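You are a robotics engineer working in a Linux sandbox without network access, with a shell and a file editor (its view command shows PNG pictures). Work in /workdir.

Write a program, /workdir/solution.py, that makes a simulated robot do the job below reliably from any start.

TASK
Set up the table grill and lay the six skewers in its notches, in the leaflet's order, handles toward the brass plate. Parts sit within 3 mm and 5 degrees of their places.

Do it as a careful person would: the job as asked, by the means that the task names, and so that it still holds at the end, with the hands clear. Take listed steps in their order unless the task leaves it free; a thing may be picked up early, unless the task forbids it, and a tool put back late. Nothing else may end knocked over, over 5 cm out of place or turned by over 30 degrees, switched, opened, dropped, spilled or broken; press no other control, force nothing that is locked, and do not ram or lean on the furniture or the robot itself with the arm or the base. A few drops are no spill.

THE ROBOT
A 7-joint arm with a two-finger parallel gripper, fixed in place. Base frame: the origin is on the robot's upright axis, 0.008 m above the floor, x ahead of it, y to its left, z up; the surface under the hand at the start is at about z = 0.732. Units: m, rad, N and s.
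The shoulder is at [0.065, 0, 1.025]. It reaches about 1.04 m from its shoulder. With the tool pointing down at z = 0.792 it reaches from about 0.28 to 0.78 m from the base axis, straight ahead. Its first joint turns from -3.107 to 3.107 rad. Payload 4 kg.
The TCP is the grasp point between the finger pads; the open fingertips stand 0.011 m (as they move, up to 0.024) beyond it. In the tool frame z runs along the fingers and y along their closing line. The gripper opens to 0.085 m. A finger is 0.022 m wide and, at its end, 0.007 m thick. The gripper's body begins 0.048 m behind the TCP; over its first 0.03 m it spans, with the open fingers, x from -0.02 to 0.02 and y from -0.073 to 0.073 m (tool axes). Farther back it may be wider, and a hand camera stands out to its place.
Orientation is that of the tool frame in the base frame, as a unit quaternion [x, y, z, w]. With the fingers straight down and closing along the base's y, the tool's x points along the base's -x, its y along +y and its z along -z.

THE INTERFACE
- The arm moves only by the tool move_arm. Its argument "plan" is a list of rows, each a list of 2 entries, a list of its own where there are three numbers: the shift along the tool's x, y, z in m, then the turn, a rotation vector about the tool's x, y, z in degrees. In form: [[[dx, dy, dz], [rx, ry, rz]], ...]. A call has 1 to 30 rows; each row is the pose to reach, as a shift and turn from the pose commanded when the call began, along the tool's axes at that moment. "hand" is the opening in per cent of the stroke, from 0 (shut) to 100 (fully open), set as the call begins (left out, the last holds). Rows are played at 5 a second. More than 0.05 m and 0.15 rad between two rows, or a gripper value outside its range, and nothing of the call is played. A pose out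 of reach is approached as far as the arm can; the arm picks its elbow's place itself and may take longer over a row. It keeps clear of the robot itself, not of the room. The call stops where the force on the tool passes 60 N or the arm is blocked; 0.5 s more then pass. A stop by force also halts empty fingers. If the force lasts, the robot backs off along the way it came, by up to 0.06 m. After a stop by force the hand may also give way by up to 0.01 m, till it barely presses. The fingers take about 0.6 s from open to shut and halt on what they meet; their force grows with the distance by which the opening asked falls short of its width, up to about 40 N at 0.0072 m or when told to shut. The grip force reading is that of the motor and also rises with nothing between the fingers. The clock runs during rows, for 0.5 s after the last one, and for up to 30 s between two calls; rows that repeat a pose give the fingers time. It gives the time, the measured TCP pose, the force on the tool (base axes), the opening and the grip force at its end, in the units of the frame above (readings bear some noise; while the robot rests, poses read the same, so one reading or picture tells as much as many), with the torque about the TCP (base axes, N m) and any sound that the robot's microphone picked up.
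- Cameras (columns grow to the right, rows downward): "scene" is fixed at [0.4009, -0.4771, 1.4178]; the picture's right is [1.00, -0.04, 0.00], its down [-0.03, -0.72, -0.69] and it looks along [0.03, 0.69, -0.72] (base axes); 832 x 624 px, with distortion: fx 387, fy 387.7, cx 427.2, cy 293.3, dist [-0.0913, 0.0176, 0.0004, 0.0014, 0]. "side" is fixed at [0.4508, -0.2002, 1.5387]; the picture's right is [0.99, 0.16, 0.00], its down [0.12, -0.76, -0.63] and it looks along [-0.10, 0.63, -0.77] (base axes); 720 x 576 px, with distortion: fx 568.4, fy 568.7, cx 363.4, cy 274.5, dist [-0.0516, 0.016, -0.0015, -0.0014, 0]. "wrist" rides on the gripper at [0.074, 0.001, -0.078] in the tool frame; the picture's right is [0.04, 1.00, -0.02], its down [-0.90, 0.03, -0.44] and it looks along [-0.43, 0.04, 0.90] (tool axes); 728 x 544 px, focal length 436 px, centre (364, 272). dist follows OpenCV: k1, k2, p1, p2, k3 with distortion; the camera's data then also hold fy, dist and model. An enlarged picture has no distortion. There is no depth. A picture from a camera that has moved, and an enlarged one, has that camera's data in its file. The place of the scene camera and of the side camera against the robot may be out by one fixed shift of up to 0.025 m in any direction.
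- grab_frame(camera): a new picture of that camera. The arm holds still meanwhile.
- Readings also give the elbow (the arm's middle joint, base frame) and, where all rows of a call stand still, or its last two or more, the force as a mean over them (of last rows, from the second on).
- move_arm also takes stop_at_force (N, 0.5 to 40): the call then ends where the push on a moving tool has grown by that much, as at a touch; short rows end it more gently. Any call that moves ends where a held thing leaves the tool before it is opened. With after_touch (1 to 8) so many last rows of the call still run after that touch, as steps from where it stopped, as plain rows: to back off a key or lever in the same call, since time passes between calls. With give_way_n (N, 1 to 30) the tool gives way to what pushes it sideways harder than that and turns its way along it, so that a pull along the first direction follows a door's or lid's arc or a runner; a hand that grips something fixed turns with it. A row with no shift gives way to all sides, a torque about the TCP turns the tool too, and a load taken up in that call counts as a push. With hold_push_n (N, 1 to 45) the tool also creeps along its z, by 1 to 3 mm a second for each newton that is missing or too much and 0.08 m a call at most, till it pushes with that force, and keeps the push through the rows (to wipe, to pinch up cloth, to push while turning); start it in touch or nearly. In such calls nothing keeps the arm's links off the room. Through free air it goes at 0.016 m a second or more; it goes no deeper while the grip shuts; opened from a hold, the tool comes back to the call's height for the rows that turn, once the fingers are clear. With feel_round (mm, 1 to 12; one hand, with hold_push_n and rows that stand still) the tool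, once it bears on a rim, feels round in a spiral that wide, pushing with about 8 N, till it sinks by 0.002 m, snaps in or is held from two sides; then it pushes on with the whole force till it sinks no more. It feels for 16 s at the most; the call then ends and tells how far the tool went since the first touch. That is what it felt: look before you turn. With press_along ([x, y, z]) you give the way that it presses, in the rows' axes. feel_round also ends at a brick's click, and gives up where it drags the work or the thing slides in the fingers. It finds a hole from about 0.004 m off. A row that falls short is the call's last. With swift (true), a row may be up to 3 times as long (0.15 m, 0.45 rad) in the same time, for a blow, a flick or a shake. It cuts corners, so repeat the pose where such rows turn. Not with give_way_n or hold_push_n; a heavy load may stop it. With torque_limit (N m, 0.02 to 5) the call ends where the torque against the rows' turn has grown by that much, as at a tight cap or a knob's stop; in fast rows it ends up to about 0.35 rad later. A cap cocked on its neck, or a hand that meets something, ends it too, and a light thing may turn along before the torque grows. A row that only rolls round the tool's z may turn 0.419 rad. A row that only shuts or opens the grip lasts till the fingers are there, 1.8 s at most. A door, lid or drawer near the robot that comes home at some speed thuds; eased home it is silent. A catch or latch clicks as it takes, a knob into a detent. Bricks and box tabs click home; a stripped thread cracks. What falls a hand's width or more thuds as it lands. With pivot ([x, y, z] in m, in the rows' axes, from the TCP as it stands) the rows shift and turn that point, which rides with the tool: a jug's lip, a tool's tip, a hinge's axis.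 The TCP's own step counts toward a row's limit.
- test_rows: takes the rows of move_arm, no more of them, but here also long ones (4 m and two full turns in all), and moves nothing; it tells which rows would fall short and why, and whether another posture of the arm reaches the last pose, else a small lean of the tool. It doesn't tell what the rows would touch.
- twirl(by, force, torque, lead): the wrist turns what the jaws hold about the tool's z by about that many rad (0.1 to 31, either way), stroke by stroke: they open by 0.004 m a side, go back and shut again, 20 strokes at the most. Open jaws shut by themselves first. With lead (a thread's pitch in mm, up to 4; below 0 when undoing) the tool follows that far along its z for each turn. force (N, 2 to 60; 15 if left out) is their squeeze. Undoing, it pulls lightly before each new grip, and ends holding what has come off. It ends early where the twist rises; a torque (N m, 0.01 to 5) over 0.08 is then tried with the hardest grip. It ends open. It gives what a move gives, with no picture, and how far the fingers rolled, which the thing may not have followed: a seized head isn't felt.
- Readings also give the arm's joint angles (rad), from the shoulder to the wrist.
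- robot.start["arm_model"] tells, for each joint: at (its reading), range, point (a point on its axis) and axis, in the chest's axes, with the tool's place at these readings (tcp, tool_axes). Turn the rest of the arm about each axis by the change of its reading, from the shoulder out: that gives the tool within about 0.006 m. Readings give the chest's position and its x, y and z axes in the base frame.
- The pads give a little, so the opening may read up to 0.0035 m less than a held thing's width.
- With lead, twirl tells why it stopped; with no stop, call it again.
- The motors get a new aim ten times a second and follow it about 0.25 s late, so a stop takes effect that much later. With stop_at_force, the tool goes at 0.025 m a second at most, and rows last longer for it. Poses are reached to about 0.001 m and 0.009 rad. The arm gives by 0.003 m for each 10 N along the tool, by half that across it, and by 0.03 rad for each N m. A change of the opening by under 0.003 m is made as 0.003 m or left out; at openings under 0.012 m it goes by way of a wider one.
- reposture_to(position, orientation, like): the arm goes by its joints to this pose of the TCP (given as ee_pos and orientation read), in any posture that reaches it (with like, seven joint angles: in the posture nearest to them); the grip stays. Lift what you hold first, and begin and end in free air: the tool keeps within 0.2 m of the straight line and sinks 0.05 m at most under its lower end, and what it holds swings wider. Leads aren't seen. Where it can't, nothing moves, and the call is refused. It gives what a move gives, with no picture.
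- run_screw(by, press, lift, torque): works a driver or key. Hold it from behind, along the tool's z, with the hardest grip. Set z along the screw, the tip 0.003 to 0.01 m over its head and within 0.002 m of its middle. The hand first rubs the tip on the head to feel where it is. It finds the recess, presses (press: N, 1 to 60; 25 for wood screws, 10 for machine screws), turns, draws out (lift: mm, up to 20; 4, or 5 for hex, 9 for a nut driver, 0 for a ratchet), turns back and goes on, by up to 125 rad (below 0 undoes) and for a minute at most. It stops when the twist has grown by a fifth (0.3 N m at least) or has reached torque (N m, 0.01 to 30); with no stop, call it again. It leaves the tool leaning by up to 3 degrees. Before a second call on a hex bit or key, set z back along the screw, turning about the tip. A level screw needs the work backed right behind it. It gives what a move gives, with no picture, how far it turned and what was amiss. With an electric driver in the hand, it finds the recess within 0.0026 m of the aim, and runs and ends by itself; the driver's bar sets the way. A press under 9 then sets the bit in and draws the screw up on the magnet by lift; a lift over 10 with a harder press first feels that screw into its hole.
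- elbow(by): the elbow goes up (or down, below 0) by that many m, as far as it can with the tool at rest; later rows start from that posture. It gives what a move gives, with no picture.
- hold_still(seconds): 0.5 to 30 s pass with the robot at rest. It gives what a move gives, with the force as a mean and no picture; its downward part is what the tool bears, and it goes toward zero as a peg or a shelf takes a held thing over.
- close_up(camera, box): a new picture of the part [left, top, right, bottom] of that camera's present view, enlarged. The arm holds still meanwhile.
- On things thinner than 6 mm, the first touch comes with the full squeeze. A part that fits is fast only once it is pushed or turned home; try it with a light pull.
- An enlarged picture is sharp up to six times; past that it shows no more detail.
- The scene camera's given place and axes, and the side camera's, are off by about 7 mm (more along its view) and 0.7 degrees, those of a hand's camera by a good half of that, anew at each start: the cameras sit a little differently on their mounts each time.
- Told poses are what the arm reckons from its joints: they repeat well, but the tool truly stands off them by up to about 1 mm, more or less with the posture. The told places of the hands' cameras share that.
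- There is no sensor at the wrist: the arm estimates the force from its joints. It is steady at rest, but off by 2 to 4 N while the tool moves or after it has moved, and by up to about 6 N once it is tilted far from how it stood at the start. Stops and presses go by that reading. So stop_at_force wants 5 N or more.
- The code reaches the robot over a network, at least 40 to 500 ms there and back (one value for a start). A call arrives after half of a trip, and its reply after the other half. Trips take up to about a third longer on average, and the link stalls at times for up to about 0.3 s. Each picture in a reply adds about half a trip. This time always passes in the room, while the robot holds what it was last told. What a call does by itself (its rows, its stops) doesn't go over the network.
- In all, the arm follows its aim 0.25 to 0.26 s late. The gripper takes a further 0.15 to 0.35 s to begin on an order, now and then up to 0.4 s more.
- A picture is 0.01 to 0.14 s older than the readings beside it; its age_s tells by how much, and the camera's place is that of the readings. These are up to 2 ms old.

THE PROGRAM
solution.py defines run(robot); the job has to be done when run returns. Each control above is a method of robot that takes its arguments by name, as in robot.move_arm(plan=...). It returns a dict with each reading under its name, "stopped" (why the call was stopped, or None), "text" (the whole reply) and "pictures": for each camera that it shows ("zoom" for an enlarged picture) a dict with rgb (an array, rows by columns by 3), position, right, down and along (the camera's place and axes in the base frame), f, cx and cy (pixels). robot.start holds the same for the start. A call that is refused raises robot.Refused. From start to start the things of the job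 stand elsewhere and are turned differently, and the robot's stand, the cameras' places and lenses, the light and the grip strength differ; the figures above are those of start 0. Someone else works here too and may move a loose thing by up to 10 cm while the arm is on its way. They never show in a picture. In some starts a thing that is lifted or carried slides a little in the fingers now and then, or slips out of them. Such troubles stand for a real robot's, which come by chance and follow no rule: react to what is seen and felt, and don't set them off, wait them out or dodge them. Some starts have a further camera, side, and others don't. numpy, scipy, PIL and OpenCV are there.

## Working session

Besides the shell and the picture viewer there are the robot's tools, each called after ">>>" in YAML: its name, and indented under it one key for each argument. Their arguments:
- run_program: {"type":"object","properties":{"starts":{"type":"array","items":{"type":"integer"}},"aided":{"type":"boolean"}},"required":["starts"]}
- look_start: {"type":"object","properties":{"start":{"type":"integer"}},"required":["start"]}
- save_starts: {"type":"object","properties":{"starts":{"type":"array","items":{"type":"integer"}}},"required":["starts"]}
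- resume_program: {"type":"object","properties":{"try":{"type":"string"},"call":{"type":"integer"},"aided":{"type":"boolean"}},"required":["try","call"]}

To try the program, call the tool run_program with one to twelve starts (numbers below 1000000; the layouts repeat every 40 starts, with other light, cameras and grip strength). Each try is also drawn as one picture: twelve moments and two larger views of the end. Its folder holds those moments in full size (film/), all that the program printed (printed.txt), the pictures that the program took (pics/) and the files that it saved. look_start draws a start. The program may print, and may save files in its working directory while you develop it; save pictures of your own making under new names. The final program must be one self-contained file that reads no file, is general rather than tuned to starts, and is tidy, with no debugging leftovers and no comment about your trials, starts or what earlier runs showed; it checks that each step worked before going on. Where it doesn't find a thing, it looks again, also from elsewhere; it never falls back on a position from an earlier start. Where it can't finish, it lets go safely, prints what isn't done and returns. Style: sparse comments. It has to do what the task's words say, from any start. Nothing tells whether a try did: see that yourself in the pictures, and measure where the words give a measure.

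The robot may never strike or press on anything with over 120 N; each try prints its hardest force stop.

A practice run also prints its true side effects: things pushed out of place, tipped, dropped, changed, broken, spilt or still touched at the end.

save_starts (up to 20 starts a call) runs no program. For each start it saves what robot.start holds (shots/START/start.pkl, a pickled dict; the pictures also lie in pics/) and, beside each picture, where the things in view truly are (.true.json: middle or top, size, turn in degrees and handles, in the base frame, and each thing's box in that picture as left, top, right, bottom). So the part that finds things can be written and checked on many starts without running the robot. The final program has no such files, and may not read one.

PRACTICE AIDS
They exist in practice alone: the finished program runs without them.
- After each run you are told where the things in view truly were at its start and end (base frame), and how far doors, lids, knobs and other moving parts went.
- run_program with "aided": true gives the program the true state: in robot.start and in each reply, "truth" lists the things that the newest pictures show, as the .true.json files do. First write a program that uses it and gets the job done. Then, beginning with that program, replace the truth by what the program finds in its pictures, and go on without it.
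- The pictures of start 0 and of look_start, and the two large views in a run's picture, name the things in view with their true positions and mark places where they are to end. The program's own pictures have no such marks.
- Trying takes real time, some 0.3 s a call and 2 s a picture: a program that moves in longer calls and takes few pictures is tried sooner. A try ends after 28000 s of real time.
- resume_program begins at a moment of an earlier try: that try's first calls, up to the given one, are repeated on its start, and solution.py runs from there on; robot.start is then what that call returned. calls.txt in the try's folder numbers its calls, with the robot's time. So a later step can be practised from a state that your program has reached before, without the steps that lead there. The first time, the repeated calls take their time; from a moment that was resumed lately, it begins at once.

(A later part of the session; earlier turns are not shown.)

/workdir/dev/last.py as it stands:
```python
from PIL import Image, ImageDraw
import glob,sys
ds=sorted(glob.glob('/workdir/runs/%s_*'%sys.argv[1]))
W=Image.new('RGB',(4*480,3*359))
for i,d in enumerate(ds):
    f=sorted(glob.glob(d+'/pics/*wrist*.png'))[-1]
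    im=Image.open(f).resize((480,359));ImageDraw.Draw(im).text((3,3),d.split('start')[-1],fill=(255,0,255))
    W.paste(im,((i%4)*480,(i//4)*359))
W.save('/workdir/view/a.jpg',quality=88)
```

>>> run_program:
  starts: [5001,5002,5004,5007,5009,5012,5017,5019,5022,5024,5026,5038]

```text
start 5001: the program ran to its end; ended at 618 s after 445 calls; force stops 0; side effects: none; picture: runs/056_start5001/film.png
truly, at the start (base frame, m): table grill middle [0.551, 0.39, 0.784], turned -62.0 degrees; charcoal basket middle [0.203, 0.512, 0.767], turned 120.0 degrees; charcoal basket middle [0.56, 0.059, 0.767], turned -47.0 degrees; notched rail middle [0.324, 0.352, 0.755], turned 140.0 degrees; notched rail middle [0.471, 0.307, 0.755], turned -65.0 degrees; mince skewer middle [0.382, 0.65, 0.757], turned 125.0 degrees; chicken skewer middle [0.449, 0.563, 0.757], turned 109.0 degrees; pepper skewer middle [0.801, 0.097, 0.757], turned 111.0 degrees; mince skewer middle [0.387, 0.579, 0.757], turned 110.0 degrees; chicken skewer middle [0.733, 0.21, 0.757], turned -66.0 degrees; pepper skewer middle [0.732, 0.145, 0.757], turned 104.0 degrees
truly, at the end (base frame, m): table grill middle [0.551, 0.39, 0.784], turned -62.0 degrees; charcoal basket middle [0.522, 0.444, 0.791], turned 118.0 degrees; charcoal basket middle [0.581, 0.335, 0.791], turned -62.0 degrees; notched rail middle [0.504, 0.365, 0.826], turned 118.0 degrees; notched rail middle [0.598, 0.415, 0.826], turned -62.0 degrees; mince skewer middle [0.485, 0.462, 0.83], turned -62.0 degrees; chicken skewer middle [0.503, 0.428, 0.83], turned -62.0 degrees; pepper skewer middle [0.575, 0.297, 0.83], turned -62.0 degrees; mince skewer middle [0.538, 0.363, 0.83], turned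 -62.0 degrees; chicken skewer middle [0.556, 0.329, 0.83], turned -62.0 degrees; pepper skewer middle [0.52, 0.395, 0.83], turned -62.0 degrees; oblong plate middle [0.402, 0.601, 0.746], turned -55.0 degrees; grill leaflet middle [0.732, 0.593, 0.876], turned -53.0 degrees
basket 1: it is no longer where it was seen.
The grill is set up and the six skewers lie in its notches.

start 5002: the program ran to its end; ended at 590 s after 411 calls; force stops 0; side effects: none; picture: runs/056_start5002/film.png
truly, at the start (base frame, m): table grill middle [0.494, 0.422, 0.788], turned -72.0 degrees; charcoal basket middle [0.159, 0.517, 0.77], turned -40.0 degrees; charcoal basket middle [0.49, 0.037, 0.77], turned 22.0 degrees; notched rail middle [0.317, 0.216, 0.758], turned -59.0 degrees; notched rail middle [0.345, 0.295, 0.758], turned -67.0 degrees; mince skewer middle [0.651, 0.196, 0.76], turned -76.0 degrees; chicken skewer middle [0.286, 0.697, 0.76], turned 132.0 degrees; pepper skewer middle [0.336, 0.6, 0.76], turned 115.0 degrees; mince skewer middle [0.646, 0.142, 0.76], turned 115.0 degrees; chicken skewer middle [0.628, 0.236, 0.76], turned -68.0 degrees; pepper skewer middle [0.308, 0.646, 0.76], turned -52.0 degrees; oblong plate middle [0.636, 0.198, 0.748], turned -71.0 degrees
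truly, at the end (base frame, m): table grill middle [0.494, 0.422, 0.788], turned -72.0 degrees; charcoal basket middle [0.474, 0.482, 0.795], turned -72.0 degrees; charcoal basket middle [0.515, 0.361, 0.795], turned 108.0 degrees; notched rail middle [0.442, 0.404, 0.831], turned -72.0 degrees; notched rail middle [0.547, 0.439, 0.831], turned -72.0 degrees; mince skewer middle [0.441, 0.506, 0.835], turned -72.0 degrees; chicken skewer middle [0.489, 0.358, 0.835], turned -72.0 degrees; pepper skewer middle [0.465, 0.432, 0.835], turned -72.0 degrees; mince skewer middle [0.477, 0.395, 0.835], turned -72.0 degrees; chicken skewer middle [0.452, 0.469, 0.835], turned -72.0 degrees; pepper skewer middle [0.501, 0.322, 0.835], turned -72.0 degrees; grill leaflet middle [0.636, 0.599, 0.878], turned -58.0 degrees; oblong plate middle [0.326, 0.647, 0.748], turned -58.0 degrees; oblong plate middle [0.636, 0.198, 0.748], turned -71.0 degrees
truly, parts that move: white pastry box inner wall turns from 90 (shut) to 0 (open) degrees: 0 at the start, 0 to 0 on the way, 0 at the end
The grill is set up and the six skewers lie in its notches.

start 5004: the program ran to its end; ended at 596 s after 416 calls; force stops 0; side effects: none; picture: runs/056_start5004/film.png
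truly, at the start (base frame, m): table grill middle [0.413, 0.387, 0.782], turned -34.0 degrees; charcoal basket middle [0.106, 0.421, 0.765], turned -14.0 degrees; charcoal basket middle [0.502, 0.061, 0.765], turned -46.0 degrees; notched rail middle [0.23, 0.288, 0.754], turned -28.0 degrees; notched rail middle [0.34, 0.275, 0.754], turned -49.0 degrees; mince skewer middle [0.265, 0.534, 0.756], turned 116.0 degrees; chicken skewer middle [0.249, 0.595, 0.756], turned 140.0 degrees; pepper skewer middle [0.55, 0.263, 0.756], turned -54.0 degrees; mince skewer middle [0.627, 0.198, 0.756], turned 136.0 degrees; chicken skewer middle [0.188, 0.614, 0.756], turned -59.0 degrees; pepper skewer middle [0.604, 0.253, 0.756], turned 139.0 degrees; oblong plate middle [0.249, 0.586, 0.745], turned -47.0 degrees
truly, at the end (base frame, m): table grill middle [0.413, 0.387, 0.782], turned -34.0 degrees; charcoal basket middle [0.361, 0.422, 0.789], turned -34.0 degrees; charcoal basket middle [0.465, 0.353, 0.789], turned -34.0 degrees; notched rail middle [0.383, 0.344, 0.823], turned -34.0 degrees; notched rail middle [0.443, 0.43, 0.823], turned 146.0 degrees; mince skewer middle [0.323, 0.419, 0.828], turned -35.0 degrees; chicken skewer middle [0.354, 0.399, 0.828], turned -34.0 degrees; pepper skewer middle [0.475, 0.315, 0.828], turned -34.0 degrees; mince skewer middle [0.415, 0.358, 0.828], turned -35.0 degrees; chicken skewer middle [0.445, 0.337, 0.828], turned -35.0 degrees; pepper skewer middle [0.385, 0.378, 0.828], turned -34.0 degrees; oblong plate middle [0.249, 0.586, 0.745], turned -47.0 degrees; grill leaflet middle [0.602, 0.612, 0.875], turned -41.0 degrees; oblong plate middle [0.602, 0.232, 0.745], turned -41.0 degrees
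truly, parts that move: white pastry box inner wall turns from 90 (shut) to 0 (open) degrees: 0 at the start, 0 to 0 on the way, 0 at the end
The grill is set up and the six skewers lie in its notches.

start 5007: the program ran to its end; ended at 733 s after 489 calls; force stops 0; side effects: none; picture: runs/056_start5007/film.png
truly, at the start (base frame, m): table grill middle [0.505, 0.454, 0.779], turned -72.0 degrees; charcoal basket middle [0.218, 0.438, 0.762], turned 124.0 degrees; charcoal basket middle [0.518, 0.115, 0.762], turned -111.0 degrees; notched rail middle [0.348, 0.254, 0.75], turned -60.0 degrees; notched rail middle [0.377, 0.384, 0.75], turned -66.0 degrees; mince skewer middle [0.307, 0.694, 0.752], turned 131.0 degrees; chicken skewer middle [0.305, 0.633, 0.752], turned -56.0 degrees; pepper skewer middle [0.24, 0.706, 0.752], turned 137.0 degrees; mince skewer middle [0.656, 0.285, 0.752], turned -40.0 degrees; chicken skewer middle [0.692, 0.184, 0.752], turned -36.0 degrees; pepper skewer middle [0.683, 0.243, 0.752], turned 132.0 degrees
truly, at the end (base frame, m): table grill middle [0.505, 0.454, 0.779], turned -72.0 degrees; charcoal basket middle [0.486, 0.513, 0.786], turned 108.0 degrees; charcoal basket middle [0.525, 0.395, 0.786], turned -72.0 degrees; notched rail middle [0.454, 0.437, 0.821], turned -72.0 degrees; notched rail middle [0.556, 0.471, 0.821], turned -72.0 degrees; mince skewer middle [0.487, 0.429, 0.825], turned -72.0 degrees; chicken skewer middle [0.464, 0.501, 0.825], turned -72.0 degrees; pepper skewer middle [0.475, 0.465, 0.825], turned -72.0 degrees; mince skewer middle [0.451, 0.536, 0.825], turned -72.0 degrees; chicken skewer middle [0.5, 0.393, 0.825], turned -72.0 degrees; pepper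 skewer middle [0.512, 0.356, 0.825], turned -72.0 degrees; grill leaflet middle [0.666, 0.662, 0.871], turned -45.0 degrees; oblong plate middle [0.285, 0.691, 0.741], turned -48.0 degrees
rail 1: it slipped out of the fingers.
The grill is set up and the six skewers lie in its notches.

start 5009: the program ran to its end; ended at 597 s after 409 calls; force stops 0; side effects: none; picture: runs/056_start5009/film.png
truly, at the start (base frame, m): table grill middle [0.555, 0.145, 0.786], turned 60.0 degrees; charcoal basket middle [0.336, 0.41, 0.769], turned 94.0 degrees; charcoal basket middle [0.361, -0.214, 0.769], turned -72.0 degrees; notched rail middle [0.302, 0.206, 0.758], turned -83.0 degrees; notched rail middle [0.389, 0.097, 0.758], turned -103.0 degrees; mince skewer middle [0.518, 0.392, 0.76], turned 88.0 degrees; chicken skewer middle [0.528, -0.123, 0.76], turned 108.0 degrees; pepper skewer middle [0.495, 0.435, 0.76], turned 97.0 degrees; mince skewer middle [0.556, -0.153, 0.76], turned 108.0 degrees; chicken skewer middle [0.517, 0.488, 0.76], turned 90.0 degrees; pepper skewer middle [0.521, -0.072, 0.76], turned -66.0 degrees; oblong plate middle [0.541, -0.107, 0.749], turned -72.0 degrees
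truly, at the end (base frame, m): table grill middle [0.555, 0.145, 0.786], turned 60.0 degrees; charcoal basket middle [0.586, 0.197, 0.793], turned 60.0 degrees; charcoal basket middle [0.524, 0.093, 0.793], turned -120.0 degrees; notched rail middle [0.509, 0.172, 0.827], turned -120.0 degrees; notched rail middle [0.6, 0.119, 0.827], turned -120.0 degrees; mince skewer middle [0.529, 0.053, 0.832], turned 60.0 degrees; chicken skewer middle [0.548, 0.085, 0.832], turned 60.0 degrees; pepper skewer middle [0.622, 0.214, 0.832], turned 60.0 degrees; mince skewer middle [0.585, 0.149, 0.832], turned 60.0 degrees; chicken skewer middle [0.603, 0.181, 0.832], turned 60.0 degrees; pepper skewer middle [0.566, 0.117, 0.832], turned 60.0 degrees; oblong plate middle [0.541, -0.107, 0.749], turned -72.0 degrees; grill leaflet middle [0.796, 0.267, 0.878], turned -83.0 degrees
truly, parts that move: white pastry box inner wall turns from 90 (shut) to 0 (open) degrees: 0 at the start, 0 to 0 on the way, 0 at the end
The grill is set up and the six skewers lie in its notches.

start 5012: the program ran to its end; ended at 804 s after 417 calls; force stops 0; side effects: none; picture: runs/056_start5012/film.png
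truly, at the start (base frame, m): table grill middle [0.394, 0.418, 0.791], turned -44.0 degrees; charcoal basket middle [0.048, 0.514, 0.772], turned -40.0 degrees; charcoal basket middle [0.417, 0.04, 0.772], turned -64.0 degrees; notched rail middle [0.243, 0.312, 0.76], turned -43.0 degrees; notched rail middle [0.289, 0.33, 0.76], turned -47.0 degrees; mince skewer middle [0.531, 0.206, 0.762], turned -51.0 degrees; chicken skewer middle [0.231, 0.623, 0.762], turned -37.0 degrees; pepper skewer middle [0.251, 0.587, 0.762], turned -39.0 degrees; mince skewer middle [0.18, 0.643, 0.762], turned -41.0 degrees; chicken skewer middle [0.567, 0.18, 0.762], turned 126.0 degrees; pepper skewer middle [0.578, 0.134, 0.762], turned -54.0 degrees; oblong plate middle [0.568, 0.179, 0.75], turned -59.0 degrees; oblong plate middle [0.221, 0.615, 0.75], turned -49.0 degrees
truly, at the end (base frame, m): table grill middle [0.394, 0.418, 0.791], turned -44.0 degrees; charcoal basket middle [0.346, 0.464, 0.799], turned -44.0 degrees; charcoal basket middle [0.442, 0.371, 0.799], turned -44.0 degrees; notched rail middle [0.354, 0.377, 0.836], turned -44.0 degrees; notched rail middle [0.434, 0.46, 0.836], turned -44.0 degrees; mince skewer middle [0.39, 0.385, 0.841], turned -44.0 degrees; chicken skewer middle [0.419, 0.357, 0.841], turned -44.0 degrees; pepper skewer middle [0.449, 0.329, 0.841], turned -44.0 degrees; mince skewer middle [0.303, 0.471, 0.841], turned -44.0 degrees; chicken skewer middle [0.332, 0.443, 0.841], turned -44.0 degrees; pepper skewer middle [0.361, 0.414, 0.841], turned -44.0 degrees; oblong plate middle [0.221, 0.615, 0.75], turned -49.0 degrees; grill leaflet middle [0.556, 0.661, 0.879], turned -51.0 degrees
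The grill is set up and the six skewers lie in its notches.

start 5017: the program ran to its end; ended at 644 s after 408 calls; force stops 0; side effects: none; picture: runs/056_start5017/film.png
truly, at the start (base frame, m): table grill middle [0.625, 0.379, 0.784], turned -56.0 degrees; charcoal basket middle [0.316, 0.437, 0.766], turned 132.0 degrees; charcoal basket middle [0.608, 0.008, 0.766], turned -57.0 degrees; notched rail middle [0.445, 0.186, 0.755], turned 123.0 degrees; notched rail middle [0.519, 0.298, 0.755], turned 140.0 degrees; mince skewer middle [0.51, 0.542, 0.757], turned -31.0 degrees; chicken skewer middle [0.441, 0.612, 0.757], turned -32.0 degrees; pepper skewer middle [0.496, 0.596, 0.757], turned 141.0 degrees; mince skewer middle [0.81, 0.075, 0.757], turned 129.0 degrees; chicken skewer middle [0.765, 0.09, 0.757], turned -47.0 degrees; pepper skewer middle [0.743, 0.125, 0.757], turned -49.0 degrees; oblong plate middle [0.768, 0.096, 0.746], turned -50.0 degrees
truly, at the end (base frame, m): table grill middle [0.625, 0.379, 0.784], turned -56.0 degrees; charcoal basket middle [0.591, 0.431, 0.791], turned 123.0 degrees; charcoal basket middle [0.66, 0.327, 0.791], turned -56.0 degrees; notched rail middle [0.58, 0.349, 0.826], turned 124.0 degrees; notched rail middle [0.669, 0.409, 0.826], turned 124.0 degrees; mince skewer middle [0.552, 0.444, 0.83], turned -56.0 degrees; chicken skewer middle [0.636, 0.319, 0.83], turned -56.0 degrees; pepper skewer middle [0.657, 0.288, 0.83], turned -56.0 degrees; mince skewer middle [0.616, 0.35, 0.83], turned -56.0 degrees; chicken skewer middle [0.573, 0.413, 0.83], turned -56.0 degrees; pepper skewer middle [0.594, 0.381, 0.83], turned -56.0 degrees; oblong plate middle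 [0.488, 0.587, 0.746], turned -46.0 degrees; grill leaflet middle [0.86, 0.464, 0.875], turned -55.0 degrees
The grill is set up and the six skewers lie in its notches.

start 5019: the program ran to its end; ended at 597 s after 412 calls; force stops 0; side effects: none; picture: runs/056_start5019/film.png
truly, at the start (base frame, m): table grill middle [0.367, 0.505, 0.791], turned -3.0 degrees; charcoal basket middle [0.007, 0.544, 0.773], turned -92.0 degrees; charcoal basket middle [0.411, 0.215, 0.773], turned 51.0 degrees; notched rail middle [0.204, 0.319, 0.762], turned -44.0 degrees; notched rail middle [0.25, 0.402, 0.762], turned -36.0 degrees; mince skewer middle [0.186, 0.681, 0.764], turned 168.0 degrees; chicken skewer middle [0.587, 0.317, 0.764], turned -22.0 degrees; pepper skewer middle [0.141, 0.709, 0.764], turned 170.0 degrees; mince skewer middle [0.622, 0.302, 0.764], turned -22.0 degrees; chicken skewer middle [0.543, 0.338, 0.764], turned 161.0 degrees; pepper skewer middle [0.22, 0.673, 0.764], turned 174.0 degrees; oblong plate middle [0.178, 0.688, 0.753], turned -19.0 degrees
truly, at the end (base frame, m): table grill middle [0.367, 0.505, 0.791], turned -3.0 degrees; charcoal basket middle [0.304, 0.508, 0.798], turned 177.0 degrees; charcoal basket middle [0.431, 0.501, 0.798], turned 177.0 degrees; notched rail middle [0.365, 0.45, 0.834], turned 177.0 degrees; notched rail middle [0.371, 0.559, 0.834], turned 177.0 degrees; mince skewer middle [0.386, 0.479, 0.838], turned -2.0 degrees; chicken skewer middle [0.425, 0.477, 0.838], turned -3.0 degrees; pepper skewer middle [0.462, 0.476, 0.838], turned -3.0 degrees; mince skewer middle [0.27, 0.484, 0.838], turned -3.0 degrees; chicken skewer middle [0.309, 0.484, 0.838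], turned -3.0 degrees; pepper skewer middle [0.347, 0.481, 0.838], turned -3.0 degrees; oblong plate middle [0.178, 0.688, 0.753], turned -19.0 degrees; grill leaflet middle [0.497, 0.731, 0.882], turned -40.0 degrees; oblong plate middle [0.58, 0.333, 0.753], turned -24.0 degrees
The grill is set up and the six skewers lie in its notches.

start 5022: the program ran to its end; ended at 698 s after 439 calls; force stops 0; side effects: none; picture: runs/056_start5022/film.png
truly, at the start (base frame, m): table grill middle [0.469, 0.221, 0.784], turned -39.0 degrees; charcoal basket middle [0.222, 0.32, 0.767], turned -63.0 degrees; charcoal basket middle [0.521, -0.152, 0.767], turned -59.0 degrees; notched rail middle [0.414, 0.135, 0.756], turned -48.0 degrees; notched rail middle [0.318, 0.107, 0.756], turned -64.0 degrees; mince skewer middle [0.382, 0.447, 0.757], turned 119.0 degrees; chicken skewer middle [0.335, 0.507, 0.757], turned 124.0 degrees; pepper skewer middle [0.389, 0.406, 0.757], turned -60.0 degrees; mince skewer middle [0.632, 0.006, 0.757], turned 127.0 degrees; chicken skewer middle [0.667, -0.044, 0.757], turned -43.0 degrees; pepper skewer middle [0.715, -0.066, 0.757], turned -56.0 degrees; oblong plate middle [0.356, 0.457, 0.747], turned -60.0 degrees
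truly, at the end (base frame, m): table grill middle [0.469, 0.221, 0.784], turned -39.0 degrees; charcoal basket middle [0.42, 0.259, 0.791], turned -39.0 degrees; charcoal basket middle [0.516, 0.183, 0.791], turned -39.0 degrees; notched rail middle [0.502, 0.263, 0.825], turned -39.0 degrees; notched rail middle [0.436, 0.18, 0.825], turned -39.0 degrees; mince skewer middle [0.468, 0.19, 0.83], turned -39.0 degrees; chicken skewer middle [0.411, 0.238, 0.83], turned -39.0 degrees; pepper skewer middle [0.439, 0.215, 0.83], turned -39.0 degrees; mince skewer middle [0.381, 0.261, 0.83], turned -39.0 degrees; chicken skewer middle [0.497, 0.169, 0.83], turned -38.0 degrees; pepper skewer middle [0.527, 0.145, 0.83], turned -38.0 degrees; oblong plate middle [0.356, 0.457, 0.747], turned -60.0 degrees; grill leaflet middle [0.716, 0.374, 0.876], turned -60.0 degrees
rail 2: it is no longer where it was seen.
The grill is set up and the six skewers lie in its notches.

start 5024: the program ran to its end; ended at 713 s after 444 calls; force stops 0; side effects: none; picture: runs/056_start5024/film.png
truly, at the start (base frame, m): table grill middle [0.492, 0.36, 0.777], turned -71.0 degrees; charcoal basket middle [0.172, 0.356, 0.76], turned 142.0 degrees; charcoal basket middle [0.477, 0.021, 0.76], turned 140.0 degrees; notched rail middle [0.293, 0.183, 0.748], turned -44.0 degrees; notched rail middle [0.39, 0.256, 0.748], turned 113.0 degrees; mince skewer middle [0.224, 0.573, 0.75], turned -39.0 degrees; chicken skewer middle [0.281, 0.512, 0.75], turned 138.0 degrees; pepper skewer middle [0.252, 0.548, 0.75], turned -35.0 degrees; mince skewer middle [0.666, 0.092, 0.75], turned 127.0 degrees; chicken skewer middle [0.631, 0.121, 0.75], turned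 125.0 degrees; pepper skewer middle [0.701, 0.049, 0.75], turned 132.0 degrees; triangle pastry middle [0.691, -0.154, 0.749], turned -18.0 degrees; round biscuit middle [0.727, -0.093, 0.75], turned -30.0 degrees; long blue dish middle [0.727, -0.093, 0.74], turned -30.0 degrees; oblong plate middle [0.664, 0.103, 0.739], turned -48.0 degrees; crescent pastry middle [0.767, -0.025, 0.75], turned -45.0 degrees
truly, at the end (base frame, m): table grill middle [0.492, 0.36, 0.777], turned -71.0 degrees; charcoal basket middle [0.473, 0.419, 0.784], turned 108.0 degrees; charcoal basket middle [0.513, 0.301, 0.784], turned 109.0 degrees; notched rail middle [0.441, 0.343, 0.819], turned 109.0 degrees; notched rail middle [0.543, 0.377, 0.819], turned 109.0 degrees; mince skewer middle [0.474, 0.334, 0.824], turned -71.0 degrees; chicken skewer middle [0.45, 0.405, 0.824], turned -71.0 degrees; pepper skewer middle [0.462, 0.37, 0.824], turned -71.0 degrees; mince skewer middle [0.437, 0.442, 0.824], turned -72.0 degrees; chicken skewer middle [0.487, 0.298, 0.824], turned -71.0 degrees; pepper skewer middle [0.499, 0.262, 0.824], turned -71.0 degrees; grill leaflet middle [0.642, 0.527, 0.869], turned -45.0 degrees; oblong plate middle [0.259, 0.564, 0.739], turned -39.0 degrees
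skewer 6 (pepper): it is no longer where it was seen.
The grill is set up and the six skewers lie in its notches.

start 5026: the program ran to its end; ended at 606 s after 422 calls; force stops 0; side effects: none; picture: runs/056_start5026/film.png
truly, at the start (base frame, m): table grill middle [0.502, 0.297, 0.783], turned -73.0 degrees; charcoal basket middle [0.141, 0.388, 0.765], turned 4.0 degrees; charcoal basket middle [0.462, -0.038, 0.765], turned -134.0 degrees; notched rail middle [0.333, 0.174, 0.754], turned -61.0 degrees; notched rail middle [0.412, 0.191, 0.754], turned 130.0 degrees; mince skewer middle [0.325, 0.505, 0.756], turned 134.0 degrees; chicken skewer middle [0.636, 0.129, 0.756], turned -54.0 degrees; pepper skewer middle [0.677, 0.043, 0.756], turned -76.0 degrees; mince skewer middle [0.361, 0.481, 0.756], turned 139.0 degrees; chicken skewer middle [0.622, 0.062, 0.756], turned 106.0 degrees; pepper skewer middle [0.291, 0.538, 0.756], turned 123.0 degrees; oblong plate middle [0.316, 0.502, 0.745], turned -37.0 degrees
truly, at the end (base frame, m): table grill middle [0.502, 0.297, 0.783], turned -73.0 degrees; charcoal basket middle [0.484, 0.357, 0.79], turned -73.0 degrees; charcoal basket middle [0.52, 0.237, 0.79], turned -73.0 degrees; notched rail middle [0.45, 0.282, 0.826], turned -73.0 degrees; notched rail middle [0.554, 0.314, 0.826], turned 107.0 degrees; mince skewer middle [0.483, 0.272, 0.83], turned -73.0 degrees; chicken skewer middle [0.462, 0.345, 0.83], turned -73.0 degrees; pepper skewer middle [0.507, 0.199, 0.83], turned -72.0 degrees; mince skewer middle [0.451, 0.382, 0.83], turned -73.0 degrees; chicken skewer middle [0.495, 0.236, 0.83], turned -73.0 degrees; pepper skewer middle [0.472,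 0.309, 0.83], turned -73.0 degrees; grill leaflet middle [0.697, 0.426, 0.874], turned -51.0 degrees; oblong plate middle [0.316, 0.502, 0.745], turned -37.0 degrees
The grill is set up and the six skewers lie in its notches.

start 5038: the program ran to its end; ended at 585 s after 419 calls; force stops 0; side effects: none; picture: runs/056_start5038/film.png
truly, at the start (base frame, m): table grill middle [0.566, 0.378, 0.773], turned 136.0 degrees; charcoal basket middle [0.28, 0.459, 0.756], turned 131.0 degrees; charcoal basket middle [0.565, 0.035, 0.756], turned -42.0 degrees; notched rail middle [0.393, 0.228, 0.744], turned -55.0 degrees; notched rail middle [0.48, 0.289, 0.744], turned -60.0 degrees; mince skewer middle [0.453, 0.54, 0.746], turned -54.0 degrees; chicken skewer middle [0.78, 0.068, 0.746], turned 107.0 degrees; pepper skewer middle [0.742, 0.172, 0.746], turned -67.0 degrees; mince skewer middle [0.445, 0.579, 0.746], turned -57.0 degrees; chicken skewer middle [0.43, 0.626, 0.746], turned -63.0 degrees; pepper skewer middle [0.742, 0.102, 0.746], turned 110.0 degrees; oblong plate middle [0.445, 0.578, 0.735], turned -55.0 degrees
truly, at the end (base frame, m): table grill middle [0.566, 0.378, 0.773], turned 136.0 degrees; charcoal basket middle [0.522, 0.42, 0.78], turned 136.0 degrees; charcoal basket middle [0.61, 0.335, 0.78], turned -44.0 degrees; notched rail middle [0.53, 0.34, 0.814], turned -44.0 degrees; notched rail middle [0.603, 0.416, 0.814], turned 136.0 degrees; mince skewer middle [0.65, 0.331, 0.818], turned 136.0 degrees; chicken skewer middle [0.543, 0.434, 0.818], turned 136.0 degrees; pepper skewer middle [0.596, 0.382, 0.818], turned 136.0 degrees; mince skewer middle [0.57, 0.409, 0.818], turned 136.0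 degrees; chicken skewer middle [0.623, 0.357, 0.818], turned 136.0 degrees; pepper skewer middle [0.516, 0.46, 0.818], turned 136.0 degrees; grill leaflet middle [0.816, 0.478, 0.865], turned -61.0 degrees; oblong plate middle [0.761, 0.12, 0.735], turned -59.0 degrees; oblong plate middle [0.445, 0.578, 0.735], turned -55.0 degrees
truly, parts that move: white pastry box inner wall turns from 90 (shut) to 0 (open) degrees: 0 at the start, 0 to 0 on the way, 0 at the end
The grill is set up and the six skewers lie in its notches.
```

```bash
cd /workdir && cat > dev/ends/056.txt <<'E'
5001 g .551 .39 .784 -62; b .522 .444 .791 118; b .581 .335 .791 -62; r .504 .365 .826 118; r .598 .415 .826 -62; m .485 .462 .83 -62; c .503 .428 .83 -62; p .575 .297 .83 -62; m .538 .363 .83 -62; c .556 .329 .83 -62; p .52 .395 .83 -62
5002 g .494 .422 .788 -72; b .474 .482 .795 -72; b .515 .361 .795 108; r .442 .404 .831 -72; r .547 .439 .831 -72; m .441 .506 .835 -72; c .489 .358 .835 -72; p .465 .432 .835 -72; m .477 .395 .835 -72; c .452 .469 .835 -72; p .501 .322 .835 -72
5004 g .413 .387 .782 -34; b .361 .422 .789 -34; b .465 .353 .789 -34; r .383 .344 .823 -34; r .443 .43 .823 146; m .323 .419 .828 -35; c .354 .399 .828 -34; p .475 .315 .828 -34; m .415 .358 .828 -35; c .445 .337 .828 -35; p .385 .378 .828 -34
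5007 g .505 .454 .779 -72; b .486 .513 .786 108; b .525 .395 .786 -72; r .454 .437 .821 -72; r .556 .471 .821 -72; m .487 .429 .825 -72; c .464 .501 .825 -72; p .475 .465 .825 -72; m .451 .536 .825 -72; c .5 .393 .825 -72; p .512 .356 .825 -72
5009 g .555 .145 .786 60; b .586 .197 .793 60; b .524 .093 .793 -120; r .509 .172 .827 -120; r .6 .119 .827 -120; m .529 .053 .832 60; c .548 .085 .832 60; p .622 .214 .832 60; m .585 .149 .832 60; c .603 .181 .832 60; p .566 .117 .832 60
5012 g .394 .418 .791 -44; b .346 .464 .799 -44; b .442 .371 .799 -44; r .354 .377 .836 -44; r .434 .46 .836 -44; m .39 .385 .841 -44; c .419 .357 .841 -44; p .449 .329 .841 -44; m .303 .471 .841 -44; c .332 .443 .841 -44; p .361 .414 .841 -44
5017 g .625 .379 .784 -56; b .591 .431 .791 123; b .66 .327 .791 -56; r .58 .349 .826 124; r .669 .409 .826 124; m .552 .444 .83 -56; c .636 .319 .83 -56; p .657 .288 .83 -56; m .616 .35 .83 -56; c .573 .413 .83 -56; p .594 .381 .83 -56
5019 g .367 .505 .791 -3; b .304 .508 .798 177; b .431 .501 .798 177; r .365 .45 .834 177; r .371 .559 .834 177; m .386 .479 .838 -2; c .425 .477 .838 -3; p .462 .476 .838 -3; m .27 .484 .838 -3; c .309 .484 .838 -3; p .347 .481 .838 -3
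5022 g .469 .221 .784 -39; b .42 .259 .791 -39; b .516 .183 .791 -39; r .502 .263 .825 -39; r .436 .18 .825 -39; m .468 .19 .83 -39; c .411 .238 .83 -39; p .439 .215 .83 -39; m .381 .261 .83 -39; c .497 .169 .83 -38; p .527 .145 .83 -38
5024 g .492 .36 .777 -71; b .473 .419 .784 108; b .513 .301 .784 109; r .441 .343 .819 109; r .543 .377 .819 109; m .474 .334 .824 -71; c .45 .405 .824 -71; p .462 .37 .824 -71; m .437 .442 .824 -72; c .487 .298 .824 -71; p .499 .262 .824 -71
5026 g .502 .297 .783 -73; b .484 .357 .79 -73; b .52 .237 .79 -73; r .45 .282 .826 -73; r .554 .314 .826 107; m .483 .272 .83 -73; c .462 .345 .83 -73; p .507 .199 .83 -72; m .451 .382 .83 -73; c .495 .236 .83 -73; p .472 .309 .83 -73
5038 g .566 .378 .773 136; b .522 .42 .78 136; b .61 .335 .78 -44; r .53 .34 .814 -44; r .603 .416 .814 136; m .65 .331 .818 136; c .543 .434 .818 136; p .596 .382 .818 136; m .57 .409 .818 136; c .623 .357 .818 136; p .516 .46 .818 136
E
python dev/ends.py 056; python dev/last.py 056
cmp solution.py runs/056_start5038/solution.py && echo same-as-tried; grep -nE "open\(|pickle|truth|dbg|^import|^from|print\(" solution.py; grep -niE "(#|\"\"\").*\b(trial|run [0-9]|start [0-9]|earlier|debug|todo)" solution.py
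```

```text
5001 k0.940 OK   0.6 1.1 0.3 0.3 0.7 0.5 1.0 1.2 0.6 1.3 | raw max 1.6 mm, yaw 0
5002 k0.970 OK   0.8 1.2 0.9 0.6 1.4 0.8 1.1 1.1 1.2 0.8 | raw max 1.5 mm, yaw 0
5004 k0.923 OK   2.0 1.8 0.7 0.7 0.7 0.7 0.8 1.0 1.0 1.5 | raw max 2.0 mm, yaw 1
5007 k0.947 OK   0.8 0.6 0.3 0.3 1.4 0.9 1.4 1.3 0.8 0.8 | raw max 2.0 mm, yaw 0
5009 k0.927 OK   0.6 0.6 0.7 0.9 0.8 1.0 0.4 0.5 0.7 1.3 | raw max 1.0 mm, yaw 0
5012 k1.017 OK   0.4 0.6 0.6 0.7 1.0 1.3 0.6 0.6 0.8 0.3 | raw max 1.3 mm, yaw 0
5017 k0.947 OK   0.8 0.7 0.8 0.3 0.7 0.7 0.8 0.8 1.0 1.4 | raw max 1.5 mm, yaw 1
5019 k0.960 OK   0.7 1.3 1.1 1.1 1.9 0.9 0.8 1.3 1.9 0.9 | raw max 1.9 mm, yaw 1
5022 k0.927 OK   1.4 0.7 0.8 0.5 1.2 1.0 1.3 1.3 1.4 0.5 | raw max 1.7 mm, yaw 1
5024 k0.947 OK   1.0 1.3 0.3 0.3 2.0 1.6 1.2 1.3 0.7 0.8 | raw max 1.5 mm, yaw 1
5026 k0.957 OK   0.6 0.6 1.2 0.9 0.5 0.2 1.3 1.3 1.1 0.9 | raw max 1.4 mm, yaw 1
5038 k0.927 OK   0.8 0.4 0.7 0.5 1.1 1.0 0.7 1.6 1.0 1.0 | raw max 1.6 mm, yaw 0
same-as-tried
2:import contextlib
3:import functools
4:import itertools
5:from collections import namedtuple
7:import cv2
8:import numpy as np
9:from scipy import fft, ndimage
10:from scipy.optimize import least_squares
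11:from scipy.sparse import coo_matrix
12:from scipy.sparse.csgraph import connected_components
13:from scipy.spatial.transform import Rotation
949:                print(f"Looking again: {trouble}.")
1533:            print(f"{slot.name}: {trouble}.")
1553:        print("The grill is set up and the six skewers lie in its notches.")
1556:        print(f"Stopped: {trouble}. Not done: {undone or 'the last check'}.")
```

View /workdir/view/a.jpg

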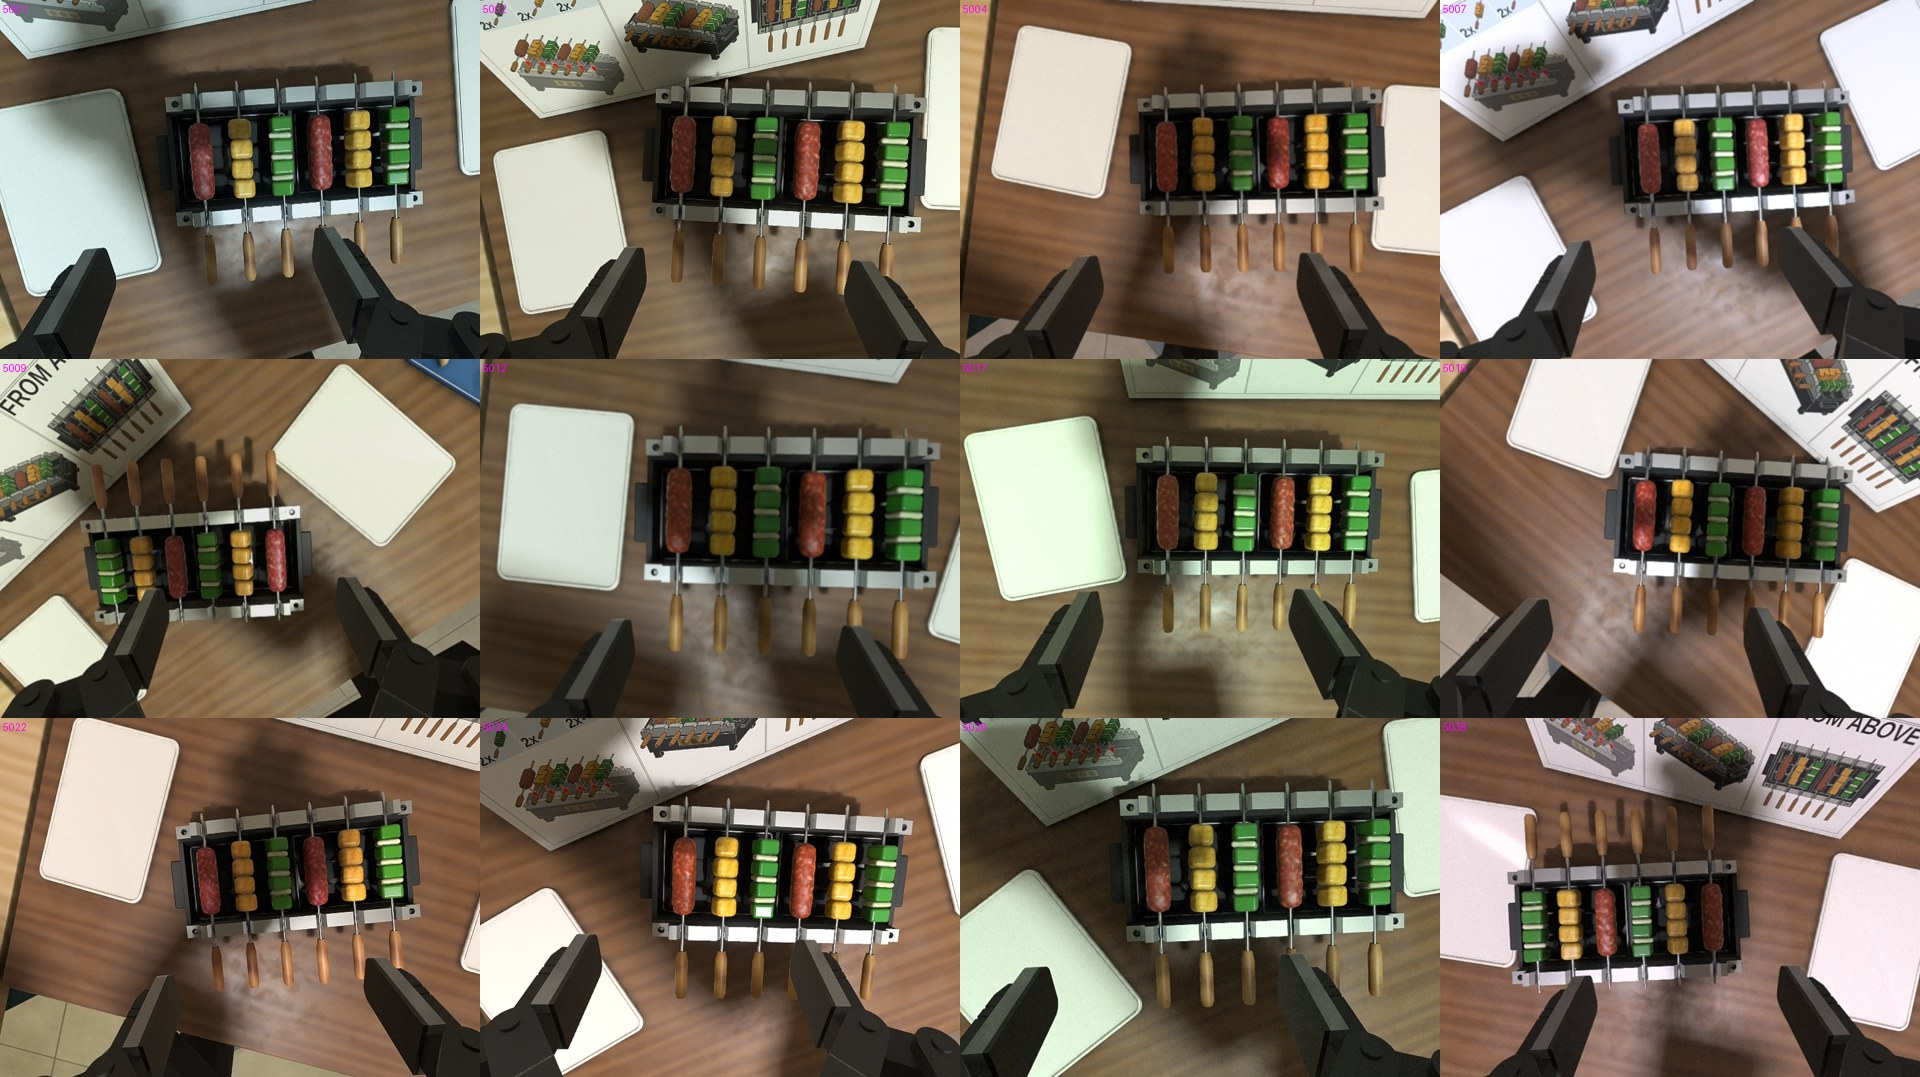

